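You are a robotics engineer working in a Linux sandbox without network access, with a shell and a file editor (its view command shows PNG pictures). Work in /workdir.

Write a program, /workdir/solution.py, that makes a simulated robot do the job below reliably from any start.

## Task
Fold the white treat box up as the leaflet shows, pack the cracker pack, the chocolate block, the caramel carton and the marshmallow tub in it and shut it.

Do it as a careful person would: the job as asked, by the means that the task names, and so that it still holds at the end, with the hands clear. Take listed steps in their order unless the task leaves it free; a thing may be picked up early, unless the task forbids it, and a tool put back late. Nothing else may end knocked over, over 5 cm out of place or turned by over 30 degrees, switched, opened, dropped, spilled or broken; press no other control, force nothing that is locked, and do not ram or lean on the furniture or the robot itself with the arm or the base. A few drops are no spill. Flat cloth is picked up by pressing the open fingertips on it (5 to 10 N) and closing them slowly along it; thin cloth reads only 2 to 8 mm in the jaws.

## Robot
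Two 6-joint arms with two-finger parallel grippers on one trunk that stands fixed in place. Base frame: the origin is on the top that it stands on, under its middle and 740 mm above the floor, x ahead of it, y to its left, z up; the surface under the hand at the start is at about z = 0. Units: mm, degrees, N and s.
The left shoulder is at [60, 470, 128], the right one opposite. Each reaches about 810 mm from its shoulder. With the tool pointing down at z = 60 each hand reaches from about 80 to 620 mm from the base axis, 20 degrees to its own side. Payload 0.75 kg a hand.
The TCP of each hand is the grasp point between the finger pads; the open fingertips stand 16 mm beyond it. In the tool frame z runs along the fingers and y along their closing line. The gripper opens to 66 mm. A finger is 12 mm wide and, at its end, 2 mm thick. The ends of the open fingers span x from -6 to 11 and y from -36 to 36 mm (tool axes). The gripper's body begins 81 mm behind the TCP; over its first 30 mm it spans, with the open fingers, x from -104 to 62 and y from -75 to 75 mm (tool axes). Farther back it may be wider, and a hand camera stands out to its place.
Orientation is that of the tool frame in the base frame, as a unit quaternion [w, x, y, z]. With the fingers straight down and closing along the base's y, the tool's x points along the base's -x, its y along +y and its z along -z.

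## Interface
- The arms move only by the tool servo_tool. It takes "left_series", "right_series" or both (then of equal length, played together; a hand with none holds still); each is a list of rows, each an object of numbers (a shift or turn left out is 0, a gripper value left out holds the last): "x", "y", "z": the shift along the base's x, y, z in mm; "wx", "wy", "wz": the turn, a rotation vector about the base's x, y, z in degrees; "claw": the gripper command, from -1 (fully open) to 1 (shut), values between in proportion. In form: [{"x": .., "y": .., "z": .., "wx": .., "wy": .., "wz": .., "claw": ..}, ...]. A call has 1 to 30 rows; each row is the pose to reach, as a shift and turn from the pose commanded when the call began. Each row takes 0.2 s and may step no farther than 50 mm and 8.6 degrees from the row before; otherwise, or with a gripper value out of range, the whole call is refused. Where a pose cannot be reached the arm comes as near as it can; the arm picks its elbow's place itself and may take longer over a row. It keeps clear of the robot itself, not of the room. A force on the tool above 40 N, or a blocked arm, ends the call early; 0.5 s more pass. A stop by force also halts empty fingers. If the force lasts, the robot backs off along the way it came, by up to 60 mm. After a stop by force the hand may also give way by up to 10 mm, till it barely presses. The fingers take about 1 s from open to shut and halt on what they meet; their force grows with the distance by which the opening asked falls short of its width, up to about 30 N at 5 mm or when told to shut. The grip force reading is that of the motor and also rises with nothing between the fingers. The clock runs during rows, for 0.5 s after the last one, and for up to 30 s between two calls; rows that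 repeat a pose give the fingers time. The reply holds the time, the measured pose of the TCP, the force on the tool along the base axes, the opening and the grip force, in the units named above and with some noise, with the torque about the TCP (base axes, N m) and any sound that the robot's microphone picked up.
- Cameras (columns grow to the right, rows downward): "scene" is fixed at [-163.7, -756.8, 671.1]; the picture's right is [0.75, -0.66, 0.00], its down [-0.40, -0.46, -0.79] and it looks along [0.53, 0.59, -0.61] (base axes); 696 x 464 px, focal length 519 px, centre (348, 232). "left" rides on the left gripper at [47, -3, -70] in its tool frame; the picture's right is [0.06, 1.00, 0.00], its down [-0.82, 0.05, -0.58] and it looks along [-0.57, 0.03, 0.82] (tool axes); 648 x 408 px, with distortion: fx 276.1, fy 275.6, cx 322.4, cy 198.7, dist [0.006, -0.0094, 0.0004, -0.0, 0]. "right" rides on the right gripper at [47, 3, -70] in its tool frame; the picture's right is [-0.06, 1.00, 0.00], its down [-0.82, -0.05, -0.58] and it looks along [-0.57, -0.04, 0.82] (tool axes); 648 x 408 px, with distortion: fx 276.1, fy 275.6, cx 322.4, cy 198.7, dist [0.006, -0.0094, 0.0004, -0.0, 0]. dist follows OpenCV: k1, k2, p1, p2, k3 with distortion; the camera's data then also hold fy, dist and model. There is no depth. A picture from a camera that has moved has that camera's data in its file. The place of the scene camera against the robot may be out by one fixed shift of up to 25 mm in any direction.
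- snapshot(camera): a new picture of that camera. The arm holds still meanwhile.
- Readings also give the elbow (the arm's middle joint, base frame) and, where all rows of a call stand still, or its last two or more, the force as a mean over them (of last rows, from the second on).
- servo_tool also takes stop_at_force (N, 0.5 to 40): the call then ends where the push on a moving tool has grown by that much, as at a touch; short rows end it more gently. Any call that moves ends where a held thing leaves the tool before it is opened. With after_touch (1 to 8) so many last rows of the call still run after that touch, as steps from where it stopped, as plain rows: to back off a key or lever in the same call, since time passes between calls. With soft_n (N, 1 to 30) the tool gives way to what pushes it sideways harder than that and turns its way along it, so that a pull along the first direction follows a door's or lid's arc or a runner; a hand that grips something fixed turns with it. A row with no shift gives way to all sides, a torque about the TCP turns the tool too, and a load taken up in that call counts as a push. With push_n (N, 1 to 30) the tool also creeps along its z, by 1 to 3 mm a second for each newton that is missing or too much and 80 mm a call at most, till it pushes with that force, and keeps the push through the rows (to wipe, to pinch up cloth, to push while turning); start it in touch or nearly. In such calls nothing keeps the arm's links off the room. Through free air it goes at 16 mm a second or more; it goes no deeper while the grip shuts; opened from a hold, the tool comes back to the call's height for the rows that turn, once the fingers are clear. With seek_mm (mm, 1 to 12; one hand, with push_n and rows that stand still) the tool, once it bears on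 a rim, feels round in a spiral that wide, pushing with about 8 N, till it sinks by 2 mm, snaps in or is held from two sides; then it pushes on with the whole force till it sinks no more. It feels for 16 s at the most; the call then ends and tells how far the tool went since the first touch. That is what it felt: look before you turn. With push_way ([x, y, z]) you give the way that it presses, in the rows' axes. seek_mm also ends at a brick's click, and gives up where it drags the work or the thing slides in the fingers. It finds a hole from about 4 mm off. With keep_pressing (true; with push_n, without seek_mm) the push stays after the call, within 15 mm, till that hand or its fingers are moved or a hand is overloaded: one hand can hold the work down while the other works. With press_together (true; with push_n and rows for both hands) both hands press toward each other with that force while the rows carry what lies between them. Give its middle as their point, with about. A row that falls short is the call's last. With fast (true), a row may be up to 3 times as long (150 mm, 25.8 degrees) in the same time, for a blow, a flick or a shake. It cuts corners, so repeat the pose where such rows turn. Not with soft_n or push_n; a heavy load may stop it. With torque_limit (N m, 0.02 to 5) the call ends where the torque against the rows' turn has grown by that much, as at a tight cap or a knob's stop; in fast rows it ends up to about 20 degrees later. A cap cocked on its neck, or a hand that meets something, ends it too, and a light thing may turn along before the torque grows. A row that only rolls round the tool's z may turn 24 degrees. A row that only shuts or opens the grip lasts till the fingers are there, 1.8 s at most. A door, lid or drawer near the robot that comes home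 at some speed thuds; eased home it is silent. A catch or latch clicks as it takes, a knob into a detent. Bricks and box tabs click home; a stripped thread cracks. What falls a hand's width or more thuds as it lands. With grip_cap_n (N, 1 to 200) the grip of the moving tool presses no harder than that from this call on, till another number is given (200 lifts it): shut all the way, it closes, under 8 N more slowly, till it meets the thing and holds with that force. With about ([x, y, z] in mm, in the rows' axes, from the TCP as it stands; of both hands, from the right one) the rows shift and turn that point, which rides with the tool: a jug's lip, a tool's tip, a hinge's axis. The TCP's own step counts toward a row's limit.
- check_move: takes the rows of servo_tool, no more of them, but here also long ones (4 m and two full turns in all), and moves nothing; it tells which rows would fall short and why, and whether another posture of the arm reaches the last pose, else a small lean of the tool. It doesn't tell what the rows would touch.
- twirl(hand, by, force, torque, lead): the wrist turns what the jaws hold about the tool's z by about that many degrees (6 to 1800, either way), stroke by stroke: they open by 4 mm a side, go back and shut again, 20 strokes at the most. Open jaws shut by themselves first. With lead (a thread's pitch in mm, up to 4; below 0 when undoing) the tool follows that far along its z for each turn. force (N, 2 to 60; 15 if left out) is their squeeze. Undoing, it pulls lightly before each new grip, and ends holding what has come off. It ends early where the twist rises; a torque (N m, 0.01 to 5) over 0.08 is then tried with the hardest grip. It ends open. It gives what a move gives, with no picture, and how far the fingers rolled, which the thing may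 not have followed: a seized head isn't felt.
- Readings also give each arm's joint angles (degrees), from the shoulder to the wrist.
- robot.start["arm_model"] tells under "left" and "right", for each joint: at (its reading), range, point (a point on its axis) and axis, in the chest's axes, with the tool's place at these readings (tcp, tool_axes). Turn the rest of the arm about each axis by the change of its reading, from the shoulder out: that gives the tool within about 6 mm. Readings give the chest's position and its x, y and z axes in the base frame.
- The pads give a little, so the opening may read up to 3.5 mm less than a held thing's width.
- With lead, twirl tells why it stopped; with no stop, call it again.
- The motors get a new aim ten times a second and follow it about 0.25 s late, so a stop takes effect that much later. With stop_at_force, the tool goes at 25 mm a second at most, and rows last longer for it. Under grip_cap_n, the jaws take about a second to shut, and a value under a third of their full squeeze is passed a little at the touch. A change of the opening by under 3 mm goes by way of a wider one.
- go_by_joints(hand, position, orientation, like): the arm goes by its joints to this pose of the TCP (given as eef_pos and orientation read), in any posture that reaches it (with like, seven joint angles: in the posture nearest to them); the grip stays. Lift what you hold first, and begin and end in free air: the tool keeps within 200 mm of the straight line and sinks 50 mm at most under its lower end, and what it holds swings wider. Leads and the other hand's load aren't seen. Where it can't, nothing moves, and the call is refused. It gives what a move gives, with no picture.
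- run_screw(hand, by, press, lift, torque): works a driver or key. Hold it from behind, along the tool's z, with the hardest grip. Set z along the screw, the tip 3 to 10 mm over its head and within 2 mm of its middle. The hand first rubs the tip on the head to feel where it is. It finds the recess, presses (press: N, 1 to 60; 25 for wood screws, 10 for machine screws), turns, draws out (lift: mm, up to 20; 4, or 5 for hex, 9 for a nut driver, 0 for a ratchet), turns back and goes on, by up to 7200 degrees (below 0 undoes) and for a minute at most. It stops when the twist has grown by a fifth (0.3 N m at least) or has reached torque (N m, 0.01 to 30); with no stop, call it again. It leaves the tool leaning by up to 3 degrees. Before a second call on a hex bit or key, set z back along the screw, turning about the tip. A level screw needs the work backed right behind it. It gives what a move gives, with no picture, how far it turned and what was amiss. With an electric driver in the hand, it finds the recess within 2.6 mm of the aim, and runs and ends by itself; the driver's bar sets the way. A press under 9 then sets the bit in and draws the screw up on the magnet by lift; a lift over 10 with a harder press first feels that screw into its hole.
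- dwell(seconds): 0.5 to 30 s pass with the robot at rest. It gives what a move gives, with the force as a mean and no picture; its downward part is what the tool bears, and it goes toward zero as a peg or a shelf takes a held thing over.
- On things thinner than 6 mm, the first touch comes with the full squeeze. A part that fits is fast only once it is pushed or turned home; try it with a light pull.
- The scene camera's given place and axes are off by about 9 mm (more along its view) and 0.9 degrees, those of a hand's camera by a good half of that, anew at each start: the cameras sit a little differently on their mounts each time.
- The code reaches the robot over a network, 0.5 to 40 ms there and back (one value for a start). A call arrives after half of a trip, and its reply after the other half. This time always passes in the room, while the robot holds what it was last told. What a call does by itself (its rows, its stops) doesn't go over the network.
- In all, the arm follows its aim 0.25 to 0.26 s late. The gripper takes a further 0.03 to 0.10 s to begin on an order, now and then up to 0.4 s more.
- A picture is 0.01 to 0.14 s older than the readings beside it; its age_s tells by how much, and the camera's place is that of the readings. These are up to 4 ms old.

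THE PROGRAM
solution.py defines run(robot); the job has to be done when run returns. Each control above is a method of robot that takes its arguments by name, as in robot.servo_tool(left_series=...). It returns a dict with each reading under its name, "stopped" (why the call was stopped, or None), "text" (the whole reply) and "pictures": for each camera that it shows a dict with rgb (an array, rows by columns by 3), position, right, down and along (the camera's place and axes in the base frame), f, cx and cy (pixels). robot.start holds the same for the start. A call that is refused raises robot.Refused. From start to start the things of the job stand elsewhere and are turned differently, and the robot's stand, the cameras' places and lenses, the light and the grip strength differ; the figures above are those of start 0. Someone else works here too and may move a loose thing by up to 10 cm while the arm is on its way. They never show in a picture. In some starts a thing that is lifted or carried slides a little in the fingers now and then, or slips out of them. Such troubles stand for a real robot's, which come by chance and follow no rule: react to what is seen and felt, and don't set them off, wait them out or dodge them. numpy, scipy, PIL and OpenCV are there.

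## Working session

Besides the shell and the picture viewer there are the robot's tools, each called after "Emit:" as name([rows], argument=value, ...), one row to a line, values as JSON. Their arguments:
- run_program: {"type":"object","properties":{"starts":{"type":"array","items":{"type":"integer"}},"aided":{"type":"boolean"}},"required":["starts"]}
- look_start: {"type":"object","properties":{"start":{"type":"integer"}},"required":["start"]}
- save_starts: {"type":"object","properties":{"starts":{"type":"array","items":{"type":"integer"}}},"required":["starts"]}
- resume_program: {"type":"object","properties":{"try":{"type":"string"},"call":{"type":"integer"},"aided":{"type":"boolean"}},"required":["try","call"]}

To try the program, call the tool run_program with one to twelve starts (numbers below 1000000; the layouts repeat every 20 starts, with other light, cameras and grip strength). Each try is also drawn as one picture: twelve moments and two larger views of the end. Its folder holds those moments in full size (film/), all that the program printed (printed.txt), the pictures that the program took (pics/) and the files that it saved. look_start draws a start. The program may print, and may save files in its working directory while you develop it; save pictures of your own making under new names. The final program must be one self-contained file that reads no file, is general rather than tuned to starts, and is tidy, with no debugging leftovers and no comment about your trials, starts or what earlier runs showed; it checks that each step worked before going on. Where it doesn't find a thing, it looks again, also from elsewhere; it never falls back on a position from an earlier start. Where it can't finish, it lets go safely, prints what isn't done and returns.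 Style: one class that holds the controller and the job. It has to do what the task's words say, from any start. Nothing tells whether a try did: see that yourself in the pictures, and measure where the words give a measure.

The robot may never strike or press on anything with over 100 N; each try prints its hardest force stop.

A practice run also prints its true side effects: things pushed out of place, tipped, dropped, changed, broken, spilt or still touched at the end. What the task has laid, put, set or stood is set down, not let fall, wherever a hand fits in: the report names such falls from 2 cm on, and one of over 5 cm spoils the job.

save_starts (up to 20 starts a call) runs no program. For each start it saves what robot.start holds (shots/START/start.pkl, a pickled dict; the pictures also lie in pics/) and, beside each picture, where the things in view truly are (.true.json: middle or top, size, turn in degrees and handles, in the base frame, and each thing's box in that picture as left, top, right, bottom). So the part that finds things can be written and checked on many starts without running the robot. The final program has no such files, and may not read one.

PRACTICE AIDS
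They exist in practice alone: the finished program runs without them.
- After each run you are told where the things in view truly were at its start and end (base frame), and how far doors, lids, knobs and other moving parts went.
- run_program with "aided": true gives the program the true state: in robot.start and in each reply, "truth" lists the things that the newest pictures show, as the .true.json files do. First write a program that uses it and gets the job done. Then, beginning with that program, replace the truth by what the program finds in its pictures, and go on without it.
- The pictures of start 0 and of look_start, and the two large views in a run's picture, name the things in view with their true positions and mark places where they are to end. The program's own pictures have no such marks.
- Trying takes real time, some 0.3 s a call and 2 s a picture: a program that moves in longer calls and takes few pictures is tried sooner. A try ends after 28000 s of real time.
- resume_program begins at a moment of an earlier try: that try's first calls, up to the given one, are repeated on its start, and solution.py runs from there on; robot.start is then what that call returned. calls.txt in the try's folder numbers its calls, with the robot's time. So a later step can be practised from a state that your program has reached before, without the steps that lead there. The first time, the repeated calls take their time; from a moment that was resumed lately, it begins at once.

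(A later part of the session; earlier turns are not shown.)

```bash
cd /workdir/src; cat c_see.py e_track.py
```

```text
    # ------------------------------------------------------------------ pictures

    def camera(self, hand, q, offsets):
        """Place and axes of a hand's camera, given the errors of the joints and of its mount."""
        tip, tool = self.forward(hand, q + offsets[:6])[:2]
        place, axes = self.mount[hand]
        return tip + tool @ (place + offsets[6:9]), tool @ axes @ rot(*offsets[9:])

    def look(self, hand):
        """Takes a picture with a hand's camera."""
        return self.view(hand, self.robot.snapshot(camera=hand)["pictures"][hand])

    def view(self, hand, picture):
        colour = cv2.GaussianBlur(np.asarray(picture["rgb"], np.float32), (0, 0), .6)
        view = SimpleNamespace(hand=hand, q=self.joints(hand), lens=picture, colour=colour,
                               grey=colour.min(2) + 15)
        self.aim_view(view)
        return view

    def aim_view(self, view):
        """Gives a view its camera pose, and marks the pixels that the fingers leave free."""
        offsets = self.offsets[view.hand]
        view.place, view.axes = self.camera(view.hand, view.q, offsets)
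        tip, tool = self.forward(view.hand, view.q + offsets[:6])[:2]
        free = np.zeros(view.grey.shape, np.uint8)
        free[1:-1, 1:-1] = 1
        for s in (1, -1):
            corners = self.project(view, (FINGER * (1, s, 1) - FINGERTIP * UP) @ tool.T + tip)
            corners[3:] += 2 * (corners[3:] - corners[[0, 2]])
            cv2.fillConvexPoly(free, cv2.convexHull(corners.astype(np.int32)), 0)
        view.free = cv2.erode(free, np.ones((9, 9), np.uint8)).astype(np.float32)

    @staticmethod
    def project(view, points, camera=None):
        place, axes = camera or (view.place, view.axes)
        lens, local = view.lens, (points - place) @ axes
        flat = local[..., :2] / np.maximum(local[..., 2:], 5)
        r2 = np.minimum((flat ** 2).sum(-1, keepdims=True), 3)
        k1, k2 = lens.get("dist", (0, 0))[:2]
        focal = lens["f"], lens.get("fy", lens["f"])
        return flat * (1 + r2 * (k1 + r2 * k2)) * focal + (lens["cx"], lens["cy"])

    @staticmethod
    def pick(image, pixels):
        """Image values at an array of pixel positions; zero outside the image."""
        if not pixels.size:
            return np.zeros(pixels.shape[:-1])
        grid = np.clip(pixels, -9, 9999).astype(np.float32).reshape(len(pixels), -1, 2)
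        values = cv2.remap(image, grid, None, cv2.INTER_LINEAR)
        return values.reshape(pixels.shape[:-1] + image.shape[2:])

    # ------------------------------------------------------------------ model of the card

    @staticmethod
    def sample_card():
        """Points along all edges of the flat card, and a map of its panels (2 px a mm)."""
        card_map, rows = np.full((1600, 1600), -1, np.int32), []
        for k, panel in enumerate(PANELS.values()):
            outline = np.array(panel[3])
            cv2.fillPoly(card_map, [np.rint(2 * outline + 800).astype(np.int32)], k)
            for a, b in zip(outline, np.roll(outline, -1, 0)):
                count, along = int(norm(b - a) / 7), (b - a) / norm(b - a)
                rows += [(k, *(a + (b - a) * (i + .5) / count), *along, 0) for i in range(count)]
        rows = np.array(rows + [(0, x, y, 1, 0, 1) for x, y in SLOTS])
        point, along = (np.pad(rows[:, i:i + 2], ((0, 0), (0, 1))) for i in (1, 3))
        out = np.cross(along, UP)
        beyond = np.rint(2 * (point + 1.2 * out) + 800).astype(int)
        rim = SimpleNamespace(panel=rows[:, 0].astype(int), point=point, along=along, out=out,
                              slot=rows[:, 5] > 0, beyond=card_map[beyond[:, 1], beyond[:, 0]])
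        return rim, card_map

    @staticmethod
    def panel_frames(box, angles):
        """Turn and shift that take each panel's middle plane from the flat card to the base."""
        frames = {}
        for name, (parent, crease, out, _) in PANELS.items():
            if parent is None:
                frames[name] = rot(z=box[2]), vec(box[0], box[1], CARD / 2)
            else:
                turn, shift = frames[parent]
                fold, pivot = rot(out[1] * angles[name], -out[0] * angles[name]), vec(*crease, 0)
                frames[name] = turn @ fold, shift + turn @ (pivot - fold @ pivot)
        return [np.array(part) for part in zip(*frames.values())]

    def first_panel(self, eye, points, turns, shifts):
        """Which panel the line of sight through each point meets first; -1 for none."""
        first, nearest = np.full(len(points), -1), np.full(len(points), np.inf)
        for k, (turn, shift) in enumerate(zip(turns, shifts)):
            origin, sight = (eye - shift) @ turn, (points - eye) @ turn
            for face in (-CARD / 2, CARD / 2):
                t = (face - origin[2]) / (sight[:, 2] + 1e-9)
                x, y = np.clip(2 * (origin + t[:, None] * sight) + 800.5, 0, 1599).astype(int).T[:2]
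                hit = (self.card_map[y, x] == k) & (t > 0) & (t < nearest)
                first[hit], nearest[hit] = k, t[hit]
        return first

    def card_edges(self, view, box, angles, but=()):
        """Edges that show in a view: steps between bright, level card and dimmer things, and the
        dark lines of slots and of cut edges."""
        rim, (turns, shifts) = self.rim, self.panel_frames(box, angles)
        eye = np.einsum("kji,kj->ki", turns, view.place - shifts)
        face = np.sign(eye[:, 2])
        light = np.append(np.maximum(face * turns[:, 2, 2], 0), 0)
        sight = eye[rim.panel] - rim.point
        sight /= norm(sight)[:, None]
        cut = rim.beyond < 0
        line = rim.slot | cut & (light[rim.panel] < .6) & ((sight * rim.out).sum(1) > .4)
        flatness = (turns[rim.panel, :, 2] * turns[rim.beyond, :, 2]).sum(1).clip(-.3, 1)
        inset = np.where(cut, 0, np.sqrt((1 - flatness) / (1 + flatness)))
        depth = np.where(line & ~rim.slot, 0, CARD / 2 * face[rim.panel])
        edges = SimpleNamespace(panel=rim.panel, line=line,
                                point=rim.point + depth[:, None] * (UP - inset[:, None] * rim.out))
        inside, outside = (
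            self.first_panel(view.place, self.folded(edges, turns, shifts, d * rim.out),
                             turns, shifts) for d in (-2, 2.2))
        fall = light[rim.panel] - light[outside]
        edges.along = rim.along * (face[rim.panel] * np.where(fall < 0, -1, 1))[:, None]
        step = (abs(fall) > .45) & (abs(sight[:, 2]) > .25) & (cut | (fall > 0))
        shown = np.where(line, (inside == rim.panel) | (inside < 0), step & (inside == rim.panel))
        shown &= np.array([name not in but for name in PANELS])[rim.panel]
        return SimpleNamespace(view=view, **{key: value[shown] for key, value in vars(edges).items()})

    @staticmethod
    def folded(edges, turns, shifts, offset=0):
        return (np.einsum("nij,nj->ni", turns[edges.panel], edges.point + offset)
                + shifts[edges.panel])

    def edge_pixels(self, edges, box, angles, camera=None):
        """Where edges lie in their view: their middles, 1 mm along them, and the pixels in 1 mm."""
        view, frames = edges.view, self.panel_frames(box, angles)
        points = self.folded(edges, *frames)
        middle = self.project(view, points, camera)
        along = self.project(view, self.folded(edges, *frames, edges.along), camera) - middle
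        return middle, along, view.lens["f"] / np.maximum((points - view.place) @ view.axes[:, 2], 30)

    def edge_strength(self, edges, middle, along, scale, blur=1.):
        """Contrast of each edge at these places, in grey levels and as a share of the light."""
        width = np.where(edges.line, np.maximum(2.2 * scale + 1, blur), blur)[:, None] * normal(along)
        inner, centre, outer = (
            sum(self.pick(edges.view.grey, middle + side * width + d * along) for d in (-2.5, 0, 2.5))
            for side in (-1, 0, 1))
        contrast = np.where(edges.line, np.minimum(inner, outer) - centre, inner - outer)
        contrast *= self.pick(edges.view.free, middle) * (outer > 0)
        return contrast, 2 * contrast / (inner + outer + 1)

    def profiles(self, sights, state, offsets):
        """The contrast across the edges of several views, at these offsets in pixels."""
        parts = []
        for edges in sights:
            middle, along, scale = self.edge_pixels(edges, *state)
            contrast, strength = self.edge_strength(
                edges, middle + offsets[:, None, None] * normal(along), along, scale)
            parts.append((middle, normal(along), scale, contrast.T, strength.T,
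                          self.pick(edges.view.free, middle) > .5))
        return SimpleNamespace(**dict(zip(("middle", "across", "scale", "contrast", "strength", "shown"),
                                          map(np.concatenate, zip(*parts)))))

    def edge_shifts(self, sights, state, profiles):
        """How far the edges move along their profiles if the card is in another state."""
        pixels = np.vstack([self.edge_pixels(edges, *state)[0] for edges in sights])
        return ((pixels - profiles.middle) * profiles.across).sum(1)

    def fit_edges(self, sights, state, spread, reaches):
        """Finds the change x for which state(x) lays the edges onto those in the pictures."""
        x, fit = np.zeros(len(spread)), None
        for reach in reaches:
            offsets = np.linspace(-reach, reach, 41)
            seen = self.profiles(sights, state(x), offsets)
            best = (seen.contrast * (1 - .15 * (offsets / reach) ** 2)).argmax(1)
            found = (seen.strength.max(1) > .1) & (best > 0) & (best < 40)
            if found.sum() < 12:
                return None

            def misfit(change):
                return np.append((self.edge_shifts(sights, state(change), seen) - offsets[best])[found],
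                                 change / spread)

            solved = least_squares(misfit, x, loss="cauchy", f_scale=reach / 4, max_nfev=8)
            x, hits = solved.x, (abs(solved.fun[:-len(x)]) < 1 + .4 * seen.scale[found]).sum()
            fit = SimpleNamespace(x=x, weight=solved.jac.T @ solved.jac / found.sum(), hits=hits,
                                  share=hits / max(seen.shown.sum(), 1))
        return fit

    # ------------------------------------------------------------------ calibration

    def survey(self, hand):
        """Pictures of a hand's half of the table from high up, from other places each attempt."""
        self.stand_by(OTHER[hand])
        views, shift = [], rot(z=120 * self.attempt) @ vec(20, 0, 0)
        for x, y, yaw in ((190, 330, 80), (110, 220, 95), (170, 30, 90), (300, 60, 90),
                          (330, 280, 70), (290, 180, 45), (190, 200, 0)):
            tool = rot(z=yaw * SIDE[hand]) @ rot(y=11) @ DOWN
            self.travel(hand, vec(x, -y * SIDE[hand], 215) + shift, tool)
            views.append(self.look(hand))
        return views

    def spot_blank(self, views):
        """Rough pose of the flat card: its shape laid over a plan of the table's brightness."""
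        cell, half = 5, 60
        grid = np.stack(np.meshgrid(np.arange(-300, 800, cell), np.arange(-1000, 700, cell), 0,
                                    indexing="ij"), -1)[:, :, 0]
        total, count = np.zeros((2, *grid.shape[:2]), np.float32)
        for view in views:
            pixels = self.project(view, grid)
            weight = self.pick(view.free, pixels) * (view.place[2] / norm(grid - view.place)) ** 4
            white = np.percentile(view.grey, 97)
            total += weight * np.clip(self.pick(view.grey, pixels) / white * 8 - 5.6, -1, 1)
            count += weight
        plan = total / (count + .01)
        best = -np.inf, None
        for yaw in range(-180, 180, 3):
            square = np.stack(np.mgrid[-half:half + 1, -half:half + 1, :1], -1)[:, :, 0] * cell
            x, y = np.clip(2 * (square @ rot(z=yaw) - (0, 84, 0)) + 800, 0, 1599).astype(int).T[:2]
            shape = (self.card_map[y, x] >= 0).T.astype(np.float32)
            shape = np.pad(shape, 10)
            score = cv2.matchTemplate(plan, shape - cv2.GaussianBlur(shape, (0, 0), 6), cv2.TM_CCORR)
            i, j = np.unravel_index(score.argmax(), score.shape)
            if score[i, j] > best[0]:
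                middle = grid[i + half + 10, j + half + 10] + rot(z=yaw) @ vec(0, 84, 0)
                best = score[i, j], vec(middle[0], middle[1], yaw)
        return best[1]

    def sight_blank(self, view, doubt):
        """Pose of a view's camera against the flat card, sought within doubt degrees."""
        edges = self.card_edges(view, self.box, self.angles)
        points = self.folded(edges, *self.panel_frames(self.box, self.angles))
        _, along, scale = self.edge_pixels(edges, self.box, self.angles)
        span = np.arange(-doubt, doubt + .1)
        tries = [view.axes @ rot(*turn) for turn in product(span, span, span[::2])]
        middles = np.array([self.project(view, points, (view.place, axes)) for axes in tries])
        axes = tries[self.edge_strength(edges, middles, along, scale, 5)[1].clip(0, .35).sum(1).argmax()]

        def camera(x):
            return view.place + x[:3], axes @ rot(*x[3:])

        fit = self.fit_edges([edges], lambda x: (self.box, self.angles, camera(x)),
                             vec(30, 30, 30, 10, 10, 10), (12, 8, 5, 3, 2))
        if fit is None or fit.share < .7 or fit.hits < 45:
            return None
        place, axes = camera(fit.x)
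        turn = rot(z=self.box[2])
        return SimpleNamespace(hand=view.hand, q=view.q, place=(place - placed(self.box, NO_FORCE)) @ turn,
                               axes=turn.T @ axes, weight=np.linalg.cholesky(fit.weight).T,
                               blank=len(self.blank_poses) - 1)

    def adjust(self, sightings):
        """Fits the errors of joints and camera mounts, and the card's poses, to all sightings."""
        spread = np.tile(np.repeat((6, 14, 2), (6, 3, 3)), 2)

        def misfit(x):
            offsets, poses, rows = dict(zip(HANDS, x[:24].reshape(2, 12))), x[24:].reshape(-1, 3), []
            for s in sightings:
                place, axes = self.camera(s.hand, s.q, offsets[s.hand])
                turn = rot(z=poses[s.blank][2])
                shift = (place - placed(poses[s.blank], s.place)) @ turn
                rows.append(s.weight @ np.append(shift, rotvec(s.axes.T @ turn.T @ axes)))
            return np.append(rows, x[:24] / spread)

        start = np.concatenate([self.offsets[hand] for hand in HANDS] + self.blank_poses)
        fit = least_squares(misfit, start, loss="soft_l1", f_scale=.3, max_nfev=40)
        self.offsets = dict(zip(HANDS, fit.x[:24].reshape(2, 12)))
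        self.blank_poses = list(fit.x[24:].reshape(-1, 3))
        self.box = self.blank_poses[-1].copy()
        return norm(fit.fun[:-24].reshape(-1, 6))

    def viewpoints(self, hand, count):
        """Poses, as unlike each other as can be, from which a hand's camera sees the card."""
        poses = []
        for yaw, pitch, roll, distance, y in product(range(-40, 171, 15), (-15, 0, 15, 30),
                                                     (-28, 0, 28), (200, 290), (-70, 20, 110)):
            tool = rot(z=yaw * SIDE[hand]) @ rot(roll, pitch) @ DOWN
            sight = tool @ vec(-.3, 0, .95)
            tip = placed(self.box, (0, y, 0)) - distance * sight - tool @ self.mount[hand][0]
            wrist = tip - HAND * tool[:, 2]
            if (sight[2] < -.7 and tip[2] > 85 and self.reachable(hand, tip, tool, 10)
                    and 130 < min(tip[0], wrist[0]) and self.room(tip, tool) > 50
                    and norm((wrist - SHOULDER[hand])[:2]) > 170):
                poses.append((yaw, tip, tool))
        traits = np.array([np.append(tool * (1, 1, 2.5), tip / 200) for _, tip, tool in poses])
        chosen = [0]
        while len(chosen) < min(count, len(poses)):
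            chosen.append(norm(traits[:, None] - traits[chosen]).min(1).argmax())
        return [poses[i][1:] for i in sorted(chosen)]

    def calibrate(self, count, doubt):
        """Calibrates both arms and cameras on the flat card, and finds the card exactly."""
        views = []
        for hand in RIGHT, LEFT:
            self.stand_by(OTHER[hand])
            for tip, tool in self.viewpoints(hand, count):
                self.travel(hand, tip, tool, over=0)
                views.append(self.look(hand))
        return self.calibrate_on(views, doubt)

    def calibrate_on(self, views, doubt):
        self.blank_poses.append(self.box)
        for span in (doubt, 2):
            seen = [s for s in (self.sight_blank(view, span) for view in views) if s]
            if not seen:
                return False
            errors = self.adjust(self.sightings + seen)[-len(seen):]
            seen = [s for s, error in zip(seen, errors) if error < 1.5]
            for view in views:
                self.aim_view(view)
        self.sightings += seen
        self.adjust(self.sightings)
        for hand in HANDS:
            self.goal[hand] = (*self.pose(hand), *self.goal[hand][2:])
            floors = [self.plan(view, self.box, 80, CARD, 20) for view in views if view.hand == hand]
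            self.white[hand] *= np.median(np.vstack([c[free > .9] for _, c, free in floors]), 0)
        return all(sum(s.hand == hand for s in seen) >= 4 for hand in HANDS)

    # ------------------------------------------------------------------ following the box

    def locate(self, hand, *arguments, **options):
        self.stand_by(OTHER[hand])
        self.watch(hand, *arguments, **options)

    def watch(self, hand, x, y, tool, *panels, height=75):
        """Looks down on a point of the box from three sides, and finds its pose and the angles of
        these panels. If the box is not where it was, looks again from higher up."""
        for doubt in 0, 1, 2, 1:
            views, expected = [], self.box
            for offset in (60, 55, -65), (60, -55, -65), (0, 0, 0):
                place = vec(x, y, height + 25 * doubt) + tool @ offset
                self.travel(hand, *self.at(*place, tool)[:2], over=height)
                views.append(self.look(hand))
            if self.fit_box(views, panels, doubt) and norm(self.box - expected) < 45:
                return
        raise InterruptedError("the box is not to be made out")

    def vote(self, views, box, angles, loose, reach):
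        """The pose within reach of a guess that suits most edges, but for those of loose panels."""
        sights = [self.card_edges(view, box, angles, loose) for view in views]
        seen = self.profiles(sights, (box, angles), np.arange(-50, 51) * reach / 20)
        votes = cv2.dilate(seen.strength.clip(0, .25), np.ones((1, 3)))
        steps = np.diag((1, 1, .4)) * reach / 10
        slopes = np.array([self.edge_shifts(sights, (box + step, angles), seen) for step in steps])
        tries = np.array(list(product(range(-10, 11), repeat=3)))
        voters = np.flatnonzero(votes.max(1) > .1)
        cells = np.rint(tries @ slopes[:, voters] * 20 / reach + 50).clip(0, 100).astype(int)
        score = votes[voters, cells].sum(1) * (1 - .005 * norm(tries))
        return box + tries[score.argmax()] @ steps

    def agreement(self, views, box, angles, but=()):
        """Edges that the pictures show where this state of the card has them, less those missing."""
        seen = self.profiles([self.card_edges(view, box, angles, but) for view in views], (box, angles),
                             np.linspace(-2.5, 2.5, 5))
        return (5 * seen.strength.max(1).clip(0, .2) - .5) @ seen.shown

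    def refine(self, views, box, angles, free=(), but=()):
        """Pose and angles of the free panels after a close fit, and the share of edges met."""
        def state(x):
            return box + x[:3], {**angles, **{name: angles[name] + a for name, a in zip(free, x[3:])}}

        fit = self.fit_edges([self.card_edges(view, box, angles, but) for view in views], state,
                             vec(10, 10, 4, *[3] * len(free)), (6, 3, 2))
        return (*state(fit.x), fit.share) if fit else (box, angles, 0)

    def fit_folds(self, views, box, panels):
        """Tries all angles of these panels on a pose; gives the best state, closely fitted."""
        folds = [dict(zip(panels, values))
                 for values in product(*(FOLDS[name.split()[-1]] for name in panels))]
        for fold in folds if "wall top" in panels else ():
            fold["inner wall"] = fold["wall top"]
        folds = [fold for fold in folds if fold.get("lid", 0) < 50 or fold["back wall"] > 80]
        angles = max(({**self.angles, **fold} for fold in folds),
                     key=lambda state: self.agreement(views, box, state))
        free = [name for name in PANELS if (angles[name] or name in folds[0] or name.endswith(" ear"))
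                and not (name.endswith("wall") and angles[name] > 80)]
        if len(panels) > 1:
            box = self.vote(views, box, angles, (), 16)
        return self.refine(views, box, angles, free)

    def fit_box(self, views, panels, doubt):
        """Takes the box's pose and these panels' angles from the views, if the model fits them."""
        loose = set(panels)
        for name, (parent, *_) in PANELS.items():
            loose |= {name} if parent in loose else set()
        poses = [self.box + 50 * vec(*shift, 0) for shift in product(range(-doubt, doubt + 1), repeat=2)]
        for reach in 32, 12:
            poses = [self.vote(views, pose, self.angles, loose, reach) for pose in poses]
        box = max(poses, key=lambda pose: self.agreement(views, pose, self.angles, loose))
        poses = [self.refine(views, box, self.angles, but=loose)[0]] + [self.box] * (len(panels) > 1)
        box, angles, self.share = max((self.fit_folds(views, pose, panels) for pose in poses),
                                      key=lambda fit: self.agreement(views, *fit[:2]))
        if self.share > .45:
            self.box = box
            measured = panels + ("inner wall",) * ("wall top" in panels)
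            self.angles.update({name: angles[name] for name in measured})
        return self.share > .45
```

```bash
cd /workdir/src; cat dbg.py x2.py x6.py mk.sh st.py fw.py show.py sum.py sc.py; ls ../runs | tail -40
```

```text
# ======================================================================= dev harness
import pickle,time,traceback
np.set_printoptions(precision=1,suppress=True,linewidth=200)
TN={'far side':'left side','near side':'right side','far front ear':'left front ear','near front ear':'right front ear','front wall':'front wall','wall top':'wall top','inner wall':'inner wall','far back ear':'left back ear','near back ear':'right back ear','back wall':'back wall','lid':'lid','far wing':'left lid wing','near wing':'right lid wing','flap':'lid flap'}
SN=dict(zip(TN,'LS RS LFE RFE FW WT IW LBE RBE BW LID LW RW FL'.split()))
def truebox(truth):
    th={t['name']:t for t in truth}; b0=th.get('white treat box')
    if not b0: return None
    a=[(0,0)]; b=[b0['centre'][:2]]
    for k,v in {'left side':(91.5,0),'right side':(-91.5,0),'front wall':(0,96.5),'back wall':(0,-96.6)}.items():
        if 'white treat box '+k in th: a.append(v); b.append(th['white treat box '+k]['pivot'][:2])
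    a=np.array(a,float);b=np.array(b); U=a-a.mean(0);V=b-b.mean(0); y=b0['yaw']+180
    yaw=atan2((U[:,0]*V[:,1]-U[:,1]*V[:,0]).sum()+3000*sin(y),(U*V).sum()+3000*cos(y))
    return np.r_[b.mean(0)-rot(z=yaw)[:2,:2]@a.mean(0),yaw]
class Spy:
    def __init__(s,robot):
        s.r=robot; s.start=robot.start; s.Refused=robot.Refused; s.n=0; s.log=[]; s.job=None; s.th={}; s.box=None; s.told={}; s.out=open('out.txt','w'); s.verbose=0
        s.keep('start',robot.start)
    def say(s,*a): print(s.n,*a,file=s.out,flush=True)
    def ang(s,n): return s.th.get('white treat box '+TN[n],{'now':0})['now']
    def tell(s):
        new={SN[n]:s.ang(n) for n in TN if abs(s.ang(n)-s.told.get(SN[n],0))>2}; s.told.update(new)
        return ' '.join('%s%.0f'%kv for kv in new.items() if kv[1]>0 or kv[0][-1]!='E')
    def keep(s,tag,r):
        d={k:v for k,v in r.items() if k!='text'}; d['tag']=tag; d['n']=s.n
        d['pictures']={c:{k:v for k,v in p.items() if k!='rgb'} for c,p in r.get('pictures',{}).items()}
        for t in r.get('truth',[]): s.th[t['name']]=t
        b=truebox(r.get('truth',[]))
        if b is not None: s.box=b
        d['tbox']=s.box; d['tang']={n:s.ang(n) for n in TN}; s.log.append(d); return r
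    def before(s):
        j=s.job; s.log[-1]['state']=pickle.dumps(({k:v for k,v in vars(j).items() if k not in('robot','reading','rim','card_map','sightings')and(k!='spots' or s.n<260)},s.n,s.th,s.box)); s.n+=1
    def servo_tool(s,**k):
        s.before(); r=s.keep('move',s.r.servo_tool(**k))
        if r['stopped'] or r.get('heard'): s.say('!',(r['stopped'] or '')[:88].replace('the force on the tool passed its limit','').replace('(the readi','').split('; the comm')[0].replace('stopped in ','').replace('the held thing ',''),r.get('heard') or '',s.tell())
        return r
    def snapshot(s,**k): s.before(); return s.keep('snap',s.r.snapshot(**k))
    def dwell(s,**k): s.before(); return s.keep('dwell',s.r.dwell(**k))
class Dev(TreatBoxJob):
    def __init__(s,robot,state=None):
        spy=Spy(robot); spy.job=s
        if state:
            d,spy.n,spy.th,spy.box=pickle.loads(bytes.fromhex(state)); spy.log[0]['n']=spy.n; vars(s).update(d); s.robot=spy; s.reading=robot.start; s.rim,s.card_map=s.sample_card(); s.sightings=[]
        else: super().__init__(spy)
    def say(s,*a): s.robot.say(*a)
    def move_both(s,ways,**k):
        try: super().move_both(ways,**k)
        finally:
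            if k.get('grip_cap_n')==12 and s.lift: s.robot.log[-1]['lift']=s.lift
            if s.robot.verbose:
                b=s.robot.box if s.robot.box is not None else s.box; R=rot(z=b[2]); r=s.reading
                s.say(' '.join(''.join(' %s %s off %s F%.0f w%.1f g%.0f'%(h[0].upper(),(s.pose(h)[0]-placed(s.box,NO_FORCE))@R,(s.pose(h)[0]-s.goal[h][0])@R,norm(np.array(r[h+'_force'])),r[h+'_grip_width'],r[h+'_finger_force']) for h in ways).split()),'|',s.robot.tell())
    def calibrate_on(s,views,doubt):
        b=s.box; n=len(s.sightings); r=super().calibrate_on(views,doubt)
        s.shift=wrap(s.box-s.robot.box) if s.robot.box is not None else None
        s.say('cal',r,[sum(x.hand==h for x in s.sightings[n:]) for h in HANDS],'box',s.box,'shift',s.shift,'res %.2f'%np.median(s.adjust(s.sightings))); return r
    def fit_box(s,views,panels,doubt):
        r=s.robot
        if r.box is not None: r.snapshot(camera='scene')
        r.log[-1]['fit']=(len(views),panels,s.box.copy(),dict(s.angles))
        ok=super().fit_box(views,panels,doubt); P=list(panels)+['inner wall']*('wall top' in panels)
        if r.box is not None:
            e=s.box-r.box-s.shift; e[2]=wrap(e[2]); bad=[SN[n]+'~%.0f/%.0f'%(s.angles[n],r.ang(n)) for n in P if abs(s.angles[n]-r.ang(n))>(4 if len(P)<2 else 15)]
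            s.note+=' |'+r.tell()+(' ERR%s'%e.round().astype(int) if norm(e)>6 else '')+' '.join(['']+bad)
            if globals().get('CHEAT') and (norm(e)>6 or bad or not ok):
                s.box=r.box+s.shift; s.box[2]=wrap(s.box[2]); s.angles.update({n:r.ang(n) for n in P}); ok=True
        else: s.note+=' |'+' '.join('%.0f'%s.angles[n] for n in P)
        if s.share<.55: s.note+=' share%.2f'%s.share
        return ok
    def stroke(s,hand,tool,crease,out,length,start,*a):
        s.lift=start<6 and (([k for k,p in PANELS.items() if p[1]==tuple(crease) and k!='wall top']+['inner wall'])[0],hand,s.attempt); super().stroke(hand,tool,crease,out,length,start,*a)
    def slide(s,*a):
        r=super().slide(*a); s.note+=' slide'*r; return r
    def carry(s,name,grip,target,height): s.note+=' '+grip[0][0]; super().carry(name,grip,target,height)
    def survey(s,h): s.note+=' survey'; return super().survey(h)
    def recover(s,t):
        s.note+=' !%d %s'%(s.robot.n,'force' if 'the force on' in str(t) else str(t)[:50])
        for _ in range(3):
            with suppress(InterruptedError): return s.let_go()
    def play(s,upto=None):
        for k,(title,n,step,*a) in enumerate(s.steps()):
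            if k<getattr(s,'k',0): continue
            s.k=k; s.note=''; n0=s.robot.n
            try: ok=s.persist(n,step,*a)
            finally: print(n0,'#'+''.join(w[0] for w in title.split() if w!='the')+s.note,file=s.robot.out,flush=True)
            if not ok: s.say('FAILED'); return
            if upto and upto in title: return
        for h in HANDS: s.stand_by(h)
        s.say('DONE t=%.0f'%s.reading['t'])
def run(robot):
    j=Dev(robot,globals().get('STATE'))
    try: experiment(j)
    except Exception: j.say("".join(l for l in traceback.format_exc().splitlines(True) if "^^" not in l and "nix" not in l)[-900:])
    finally: j.robot.before(); pickle.dump(j.robot.log,open('log.pkl','wb'))
CHEAT=1
def experiment(j): j.play()
def tell(j,tag):
    r=j.robot; p,T=j.pose(LEFT); f=(p-T[:,1]*j.opening(LEFT)/2-placed(r.box+j.shift,NO_FORCE))@rot(z=j.box[2])
    print('%s %.0f/%.0f/%.0f(%.0f,%.0f)F%.0f,%.0f s%.0f e%.0f'%(tag,r.ang('front wall'),r.ang('wall top'),r.ang('inner wall'),f[1],f[2],*j.reading['left_force'][1:],r.ang('far side'),r.ang('far front ear')),end='; ',file=r.out,flush=True)
def experiment(j):
    R=13
    j.move(LEFT,j.over_front(70,10),j.over_front(48,-5),j.over_front(45,-5,R),j.over_front(48,-5,R),*(j.over_front(a,10,R,push=4) for a in range(56,93,6)),settle=0,slippery=True); tell(j,'in')
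    j.move(LEFT,*(j.over_front(89,c,R,17,3) for c in np.r_[16:59:6]),settle=0,slippery=True); tell(j,'p1')
    j.move(LEFT,j.over_front(80,60,R,2),settle=0,slippery=True); tell(j,'rel')
    for b,P in ((70,8),(80,16),(90,22),(100,26),(110,28)):
        j.move(LEFT,j.over_front(85,b,R,0,P),settle=1,slippery=True); tell(j,b)
    for b in range(106,156,18): j.roll_front(np.r_[b:b+18:6]); tell(j,b+12)
    j.pinch_front(); tell(j,'pinch'); j.let_go(); tell(j,'end'); j.say(j.robot.box+j.shift-j.box)
#!/bin/bash
cd /workdir/src; cat [a-h]_*.py dbg.py "$@" > ../solution.py
import sys,pickle,glob
L=pickle.load(open(glob.glob(f'/workdir/runs/{sys.argv[1]}*/log.pkl')[0],'rb'))
l=[l for l in L if l['n']==int(sys.argv[2])][-1]
open('/workdir/src/state.py','w').write('STATE=%r\n'%l['state'].hex())
from load import *
for a in sys.argv[1:]:
    d,n0,n1=a.split(':'); L=pickle.load(open(glob.glob(f'/workdir/runs/{d}*')[0]+'/log.pkl','rb')); o=[]
    for l in L:
        if int(n0)<=l['n']<=int(n1) and l['tag']=='move' and l['tang']['front wall']>60:
            J=job(l); J.reading=l; b=l['tbox']+J.shift; p,T=J.pose(LEFT); f=(p-T[:,1]*l['left_grip_width']/2-placed(b,NO_FORCE))@rot(z=b[2]); t=l['tang']
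            o.append('%d:%.0f/%.0f/%.0f(%.0f,%.0f)F%.0f,%.0f'%(l['n'],t['front wall'],t['wall top'],t['inner wall'],f[1],f[2],*l['left_force'][1:]))
    print(d,*o)
# show.py TRY from to [hands] [angles...]
from load import *
exec(open('dbg.py').read().split('def truebox')[0])
d=glob.glob(f'/workdir/runs/{sys.argv[1]}*')[0]; L=pickle.load(open(d+'/log.pkl','rb')); H=[h for h in HANDS if h[0] in sys.argv[4]]; old=None
for l in L:
    if int(sys.argv[2])<=l['n']<=int(sys.argv[3]) and l['tag']!='snap':
        J=job(l); J.reading=l; b=l['tbox']+J.shift if l['tbox'] is not None else J.box; b[2]=wrap(b[2]); R=rot(z=b[2]); o=str(l['n'])
        for h in H:
            p,T=J.pose(h); o+=' %s%s off%s t%.1f F%s w%.1f g%.0f'%(h[0].upper(),((p-placed(b,NO_FORCE))@R).round(1),((p-J.goal[h][0])@R).round().astype(int),np.degrees(np.arcsin(T[2,1])),np.round(l[h+'_force']).astype(int),l[h+'_grip_width'],l[h+'_finger_force'])
        if old is None or norm(b-old)>1.5: o+=' box%s'%b.round().astype(int); old=b
        print(' '.join(o.split()).replace('[ ','['),*['%s=%.0f'%(SN[n],a) for n,a in l['tang'].items() if SN[n] in sys.argv[5:]],'STOP'*bool(l.get('stopped')),l.get('heard') or '')
import sys,glob,re
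for d in sorted(glob.glob(f'/workdir/runs/{sys.argv[1]}*')):
    L=open(d+'/out.txt').read().split('\n'); o=[]
    for l in L:
        if '#' in l:
            t=l.split()[1]; k=l.count('|')-l.count('slide'); lim={'#rfs':7,'#rns':7,'#cfw':5,'#cnw':5,'#cf':4,'#rbw':3,'#sl':3,'#ciw':3}.get(t,2)
            if k>lim or l.count('slide')>2 or re.search('!|ERR|share|~',l) or l.count('survey')>(t in('#ffc','#ft')) or l.count(' l')+l.count(' r')>1: o.append(l[:int(sys.argv[2]) if len(sys.argv)>2 else 200])
        elif 'DONE' in l or 'FAILED' in l or 'Error' in l or 'cal False' in l: o.append(l[:100])
    print(d[-3:],' ; '.join(o))
# sc.py TRY:n:cam ... -> montage of the first snapshot of that camera at or after call n
from load import *
ims=[]
for a in sys.argv[1:]:
    d,n,c=a.split(':'); d=glob.glob(f'/workdir/runs/{d}*')[0]; L=pickle.load(open(d+'/log.pkl','rb')); snaps=[l for l in L if l['tag']=='snap']
    files=sorted(glob.glob(d+'/pics/*.png'),key=lambda f:int(os.path.basename(f).split('_')[0]))[-len(snaps):]
    f=[f for f,l in zip(files,snaps) if l['n']>=int(n) and list(l['pictures'])[0][0]==c][0]; ims.append(cv2.resize(cv2.imread(f)[...,::-1],(648,420)))
mont(ims,min(2,len(ims)))
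053_start211
053_start230
053_start250
054_start203
054_start211
055_start203
056_start203
057_start203
058_start203
059_start300
059_start301
059_start302
059_start305
059_start307
059_start310
059_start311
059_start314
060_start307
061_start307
062_start300
063_start300
064_start300
065_start303
065_start304
065_start306
065_start308
065_start309
065_start312
065_start313
065_start315
065_start316
065_start317
065_start318
065_start319
066_start303
066_start304
066_start307
066_start308
066_start310
066_start319
```

```bash
cd /workdir/src; cat load.py; python fw.py 066_start304:600:660 066_start303:690:720 066_start308:590:625 066_start310:612:640 066_start319:650:680 066_start307:600:760; grep -h -E "#rfw|#ciw" ../runs/066*/out.txt ../runs/065*/out.txt ../runs/059*/out.txt | cut -c1-220
```

```text
import pickle,sys,time,glob,json,os
exec(''.join(open(f).read() for f in sorted(glob.glob('/workdir/src/[a-h]_*.py'))))
np.set_printoptions(precision=1,suppress=True,linewidth=200)
def job(l):
    J=TreatBoxJob.__new__(TreatBoxJob); vars(J).update(pickle.loads(l['state'])[0]); J.rim,J.card_map=RIM; return J
RIM=TreatBoxJob.sample_card()
def load(d,only=None,final=True):
    """job at the end of a try, and its views (each with .n, .tbox, .tang, .log)"""
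    L=pickle.load(open(d+'/log.pkl','rb')); J=job(L[-1]); V=[]
    files=sorted(glob.glob(d+'/pics/*.png'),key=lambda f:int(os.path.basename(f).split('_')[0])); snaps=[l for l in L if l['tag']=='snap']; files=files[len(files)-len(snaps):]; k=0
    for l in L:
        if 'left_eef_pos' in l: J.reading=l
        if l['tag']=='snap':
            (h,p),=l['pictures'].items(); f=files[k]; k+=1
            if h=='scene' or only and not only(l['n']): continue
            p=dict(p,rgb=cv2.imread(f)[...,::-1]); v=J.view(h,p); v.n=l['n']; v.tbox=l['tbox']; v.tang=l['tang']; v.log=l; v.file=f; V.append(v)
    return J,V,L
def mont(ims,cols,sc=1,out='/workdir/tmp/a.png'):
    ims=[np.ascontiguousarray(i) for i in ims]
    while len(ims)%cols: ims.append(ims[0]*0)
    cv2.imwrite(out,cv2.resize(np.vstack([np.hstack(ims[k:k+cols]) for k in range(0,len(ims),cols)]).clip(0,255).astype('u1')[...,::-1],None,fx=sc,fy=sc,interpolation=cv2.INTER_AREA))
066_start304 620:78/9/24(45,127)F12,-1 622:91/8/21(87,73)F10,3 623:93/23/35(76,65)F8,7 624:91/47/40(72,55)F6,9 625:91/26/18(93,58)F13,2 626:93/39/19(89,57)F1,9 627:93/50/20(87,55)F5,14 628:93/58/20(86,54)F8,23 629:93/59/19(87,54)F12,26 630:93/62/17(86,54)F11,32 631:92/57/18(87,55)F0,4 632:92/51/19(86,56)F5,1 648:81/36/18(89,68)F9,2 649:83/60/29(81,57)F8,4 650:91/63/34(73,51)F6,10 651:91/33/18(96,52)F12,1 652:92/45/18(94,52)F11,12 653:96/49/18(90,52)F1,21 654:98/49/18(89,51)F12,25 655:99/51/18(88,51)F12,29 656:100/52/17(87,51)F13,30 657:106/42/16(82,50)F1,4 658:105/40/16(83,51)F4,0
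066_start303 696:75/8/30(46,128)F10,-1 698:91/6/25(88,75)F10,3 699:91/18/49(77,65)F4,8 700:92/21/76(74,54)F7,8 701:92/10/38(94,59)F13,3 702:94/14/44(91,59)F9,7 703:96/16/47(89,58)F10,16 704:97/19/50(87,58)F11,23 705:98/20/52(86,57)F12,27 706:99/24/54(84,56)F7,30 707:100/32/38(83,56)F3,4 708:100/31/42(78,57)F-4,4
066_start308 599:76/8/29(46,128)F11,-1 601:91/5/24(88,74)F10,3 602:92/15/44(78,66)F8,8 603:89/42/51(75,55)F5,7 604:91/22/24(93,59)F11,3 605:92/32/27(90,58)F9,7 606:94/43/30(87,56)F2,16 607:93/50/30(87,55)F7,20 608:93/51/30(87,55)F11,26 609:93/53/26(87,54)F15,30 610:91/50/28(86,56)F-2,4 611:90/37/29(89,59)F5,-0
066_start310 619:72/10/30(47,128)F9,-0 621:91/5/21(89,74)F10,2 622:92/21/42(78,63)F-0,10 623:92/42/42(74,56)F8,11 624:90/18/21(95,59)F11,2 625:92/28/21(92,58)F6,7 626:93/41/24(88,56)F0,17 627:93/51/24(87,55)F8,22 628:93/52/24(87,55)F8,27 629:93/56/23(87,54)F7,31 630:93/51/21(87,55)F4,4 631:93/48/24(84,57)F-1,3
066_start319 656:74/7/34(45,128)F11,-1 658:91/4/27(86,75)F9,4 659:91/14/51(76,65)F7,7 660:92/19/82(73,53)F6,7 661:91/8/42(92,60)F11,2 662:92/13/54(89,58)F9,8 663:94/18/68(87,57)F7,16 664:93/20/72(87,56)F9,22 665:93/20/72(87,56)F13,28 666:93/24/68(86,56)F15,30 667:94/35/48(84,56)F-5,4 668:92/30/52(80,58)F3,2
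066_start307 622:76/8/25(47,127)F12,-1 624:91/6/20(89,74)F10,4 625:92/21/36(78,65)F8,8 626:92/48/36(73,56)F6,7 627:90/22/17(93,59)F11,1 628:91/36/19(90,58)F8,6 629:91/50/22(88,56)F6,14 630:91/54/23(87,55)F10,21 631:91/55/24(87,55)F10,26 632:88/98/48(84,41)F-8,17 633:89/97/60(77,22)F8,-0 634:88/96/56(73,21)F12,2 635:89/97/62(76,18)F-1,18 636:89/96/57(67,9)F-6,1 637:90/71/109(89,11)F11,-7 638:90/82/99(88,3)F11,16 639:90/82/98(79,6)F5,-1 640:90/82/98(77,100)F-15,2 641:90/82/98(77,100)F-13,3 642:90/82/98(77,100)F-12,0 643:90/82/98(77,101)F-10,1 644:90/82/98(125,178)F-1,1 646:90/82/98(17,179)F14,-6 648:90/82/98(69,109)F-13,3 651:90/82/98(168,178)F-2,-1 653:90/82/98(166,178)F1,-2 655:90/82/98(110,112)F3,-1 658:90/82/98(89,85)F-3,3 659:90/82/98(90,65)F-9,2 660:90/89/90(90,51)F1,16 661:89/89/90(90,54)F12,-3 662:89/89/90(91,99)F-4,-1 663:89/89/90(409,220)F3,-5 664:89/89/90(409,220)F2,-3 666:89/89/90(409,220)F2,-3 668:89/89/90(409,220)F2,-3 671:89/89/90(409,220)F2,0 672:89/89/90(409,220)F1,0 673:89/89/90(409,220)F1,-0 674:89/89/90(10,37)F-8,4 675:89/89/90(12,19)F6,-1 676:89/89/90(10,5)F-6,9 677:89/89/90(19,6)F-10,8 678:89/89/90(20,6)F-1,11 679:89/89/90(20,6)F-1,2 680:89/89/90(20,97)F-6,1 681:89/89/90(19,97)F-4,-0 682:89/89/90(20,97)F-4,1 683:89/89/90(260,219)F1,-2 684:89/89/90(261,219)F1,-1 686:89/89/90(261,219)F1,-2 688:89/89/90(261,219)F1,-2 691:89/89/90(31,27)F-2,4 692:89/89/90(33,10)F-1,-5 693:89/89/90(32,5)F8,21 694:89/89/90(32,5)F3,25 695:89/89/90(32,5)F3,25 696:89/89/90(32,5)F2,25 697:89/89/90(32,5)F2,23 698:89/89/90(33,6)F9,8 699:89/89/90(35,95)F6,-3 700:89/89/90(35,95)F-2,0 701:89/89/90(35,95)F-2,0 702:89/89/90(261,220)F3,-4 703:89/89/90(261,220)F2,-3 705:89/89/90(261,220)F3,-2 707:89/89/90(261,221)F3,-2 710:89/89/90(261,221)F1,-2 712:89/89/90(261,221)F1,-1 714:89/89/90(261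,221)F1,-1 717:89/89/90(5,40)F-1,2 718:89/89/90(6,22)F-7,0 719:89/89/90(8,16)F0,21 720:89/89/90(8,16)F0,19 721:89/89/90(8,16)F-1,19 722:89/89/90(8,15)F1,21 723:89/89/90(8,15)F-0,19 724:89/89/90(8,16)F0,4 725:89/89/90(9,106)F-6,1 726:89/89/90(9,106)F-4,1 727:89/89/90(9,106)F-4,-0 728:89/89/90(262,221)F1,-1 729:89/89/90(262,221)F0,0 731:89/89/90(262,221)F1,0 733:89/89/90(262,221)F2,-4 736:89/89/90(263,221)F1,-4 738:89/89/90(262,221)F1,-3 740:89/89/90(263,221)F2,-2 743:89/89/90(262,221)F1,-2 744:89/89/90(262,222)F2,-2 745:89/89/90(262,222)F1,-1 746:89/89/90(13,36)F-1,4 747:89/89/90(16,18)F-8,-1 748:89/89/90(15,6)F-1,10 749:89/89/90(17,6)F-2,8 750:89/89/90(16,6)F-5,1 751:89/89/90(20,98)F1,-3 752:89/89/90(19,98)F0,-2 753:89/89/90(19,98)F1,-2 754:89/89/90(259,218)F1,-3 755:89/89/90(258,218)F0,-1 757:89/89/90(259,218)F1,-1 759:89/89/90(259,218)F0,-1
646 #ciw | |IW4 |IW18
683 #rfwoe | !707 force |LFE92 RFE91 FW56 WT19 FW~0/56 IW~8/38 share0.38 !733 force |LFE92 RFE91 FW58 WT~47/18 IW~57/38 share0.53 slide |RS73 FW55 ERR[0 9 0] WT~83/18 IW~91/37 share0.49 !779 force |LS68 RS70 LFE92 RFE92 
585 #ciw | |IW12
607 #rfwoe | !631 force |LFE91 RFE95 FW53 WT31 WT~93/31 IW~91/18 share0.46 !657 force |LFE91 RFE95 FW59 WT33 WT~72/33 IW~84/16 share0.46 !683 force |LS68 RS68 LFE91 RFE95 FW62 WT~85/33 IW~84/17 share0.49 !714 force |LFE8
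587 #ciw | |IW14
609 #rfwoe | |
564 #ciw | |IW17
586 #rfwoe | !610 force |LFE92 RFE91 FW53 WT27 IW24 WT~91/27 IW~91/24 slide | WT~96/27 IW~91/24 !654 force |LFE92 RFE91 FW54 WT31 IW22 WT~90/31 IW~84/22 !680 force |LFE92 RFE91 FW59 IW~62/24 share0.48 slide |FW55 WT~86/3
570 #ciw | | |IW16
606 #rfwoe | !630 force |LFE91 RFE93 FW53 WT28 !655 force |LS77 RS80 LFE91 RFE93 FW55 WT34 IW19 WT~93/34 IW~91/19 !681 force |LFE91 RFE93 FW59 WT35 IW19 WT~93/35 IW~91/19 share0.53 !705 force |LFE91 RFE93 FW59 WT36 IW20 
595 #ciw | |IW5 !619 force | |IW21
643 #rfwoe | !667 force |LFE92 RFE93 FW53 WT18 IW40 WT~83/18 IW~91/40 share0.48 !693 force |LFE92 RFE93 FW56 WT26 IW38 slide |FW52 WT~90/25 IW~84/39 share0.45 !730 the inner wall does not pass over the ears |LFE87 FW56 I
560 #ciw | |
582 #rfwoe | !605 force |LFE93 RFE91 FW57 WT21 IW18 ERR[-8  0  0] FW~88/57 share0.48 !629 force |LFE93 RFE91 FW58 WT24 share0.33 !653 force |LFE93 RFE91 FW58 WT26 share0.45 !677 force |LFE93 RFE91 FW58 WT27 IW18 share0.4
600 #ciw | |IW13
622 #rfwoe | !645 force |LFE93 RFE93 FW60 WT6 FW~1/60 share0.44 !670 force |LS69 RS67 LFE93 RFE93 FW63 WT15 share0.27 !695 force |LS69 RS67 LFE93 RFE93 FW63 WT28 IW14 WT~84/28 IW~84/14 share0.47 |LFE114 RFE113 FW61 WT96 
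572 #ciw | |
594 #rfwoe | !617 force |LFE93 RFE93 FW59 WT2 ERR[-15   0   0] share0.48 slide |FW56 !661 force |LS68 LFE93 RFE93 FW61 WT2 ERR[-17  -1   0] share0.54 slide |FW59 !705 force |LS68 LFE93 RFE93 FW62 !730 force |LS68 LFE93 R
552 #ciw | |IW9 |IW23
589 #rfwoe | !612 force |LFE93 RFE91 FW58 IW~4/24 share0.53 slide |FW55 !655 force |LFE93 RFE91 FW60 ERR[-2 26 -1] share0.41 slide | !699 force |LS69 LFE93 RFE91 FW61 WT2 ERR[-3 28  0] share0.31 slide | share0.51 !743 fo
591 #ciw | |IW16
613 #rfwoe | !636 force |LS76 LFE93 RFE94 FW54 WT24 IW18 WT~92/24 IW~92/18 share0.54 |LS89 RS89 LFE90 RFE90 FW90 WT78 IW101 ERR[  0 -10   0] WT~57/78 IW~45/101
572 #ciw | |
594 #rfwoe | !617 force |LFE91 RFE92 FW60 WT14 ERR[-14   0   0] FW~93/60 share0.48 !642 force |LS68 LFE91 RFE92 FW62 WT36 IW15 ERR[-17  -8   0] IW~70/15 share0.49 slide |FW57 WT33 share0.45 !686 force |LS86 RS84 RFE92 FW
583 #ciw | |
605 #rfwoe | !628 force |LFE90 RFE93 FW60 WT1 ERR[-15  -3   0] FW~93/60 WT~21/1 slide |FW57 WT~21/1 !675 force |LS68 RS67 LFE90 RFE93 FW67 ERR[-15   9   0] FW~93/67 WT~22/2 share0.55 !703 force |LS68 RS67 LFE90 RFE93 FW6
614 #ciw | | |IW23
650 #rfwoe | |LS89 RS89 FW90 WT78 IW101 ERR[ 0 13  0] IW~70/101
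640 #ciw | |IW11 |IW23
677 #rfwoe | |LS89 RS89 RFE90 FW90 WT77 IW102 ERR[-3 -9  0]
633 #ciw | |
655 #rfwoe | |LS88 RS88 LFE90 RFE90 FW90 WT70 IW108 ERR[ 0 14  0] IW~76/108
559 #ciw | |IW15
581 #rfwoe | !604 force |LFE90 RFE92 FW60 WT9 share0.53 !629 force |LS68 RS66 LFE90 RFE92 FW62 WT20 share0.50 slide | ERR[-14  -2   0] WT~77/20 IW~79/17 !673 the inner wall does not pass over the ears |FW66 WT36 ERR[-15 
563 #ciw | WT~16/0 IW~-18/0 |
585 #rfwoe | !608 force |LFE91 RFE91 FW61 WT1 share0.46 slide | !652 force |LS67 RS67 LFE91 RFE91 FW63 WT3 ERR[-3  7  1] share0.44 !677 force |LS67 RS67 LFE91 RFE91 FW63 WT3 !702 force |LS67 RS67 LFE91 RFE91 FW63 ERR[-17
557 #ciw | | |IW18
594 #rfwoe | |LS85 RS85 LFE89 RFE89 FW51 WT18 IW76 WT~49/18 IW~48/76 !667 force |LS86 RS85 FW52 WT22 IW80 BW0 |WT26 WT~50/26 IW~56/80 | WT~52/26 IW~56/80 !755 force |LS85 RS85 FW52 WT24 IW77 WT~46/24 IW~56/77 |WT27 IW80 
528 #ciw | | |WT16 IW5
564 #rfwoe | |
529 #ciw | !539 force | |WT6 IW8
563 #rfwoe | |LS89 RS89 LFE90 RFE90 FW90 WT78 IW101 ERR[-2 -8  0]
527 #ciw | |WT4 IW12
549 #rfwoe | |LS84 RS84 LFE87 RFE87 FW51 WT20 IW74 WT~41/20 IW~55/74 |IW66 WT~48/21 IW~42/66 |IW76 WT~41/20 IW~56/76 |IW61 WT~43/19 IW~42/61 !720 force |LS85 RS85 FW51 IW78 BW-0 WT~49/25 IW~57/78 | !776 force |LS85 RS85 
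498 #ciw | |WT10 IW5
520 #rfwoe | |LS84 RS85 LFE88 RFE88 FW52 WT50 IW63 |LS88 RS88 FW90 WT72 IW107 WT~91/72 IW~91/107
```

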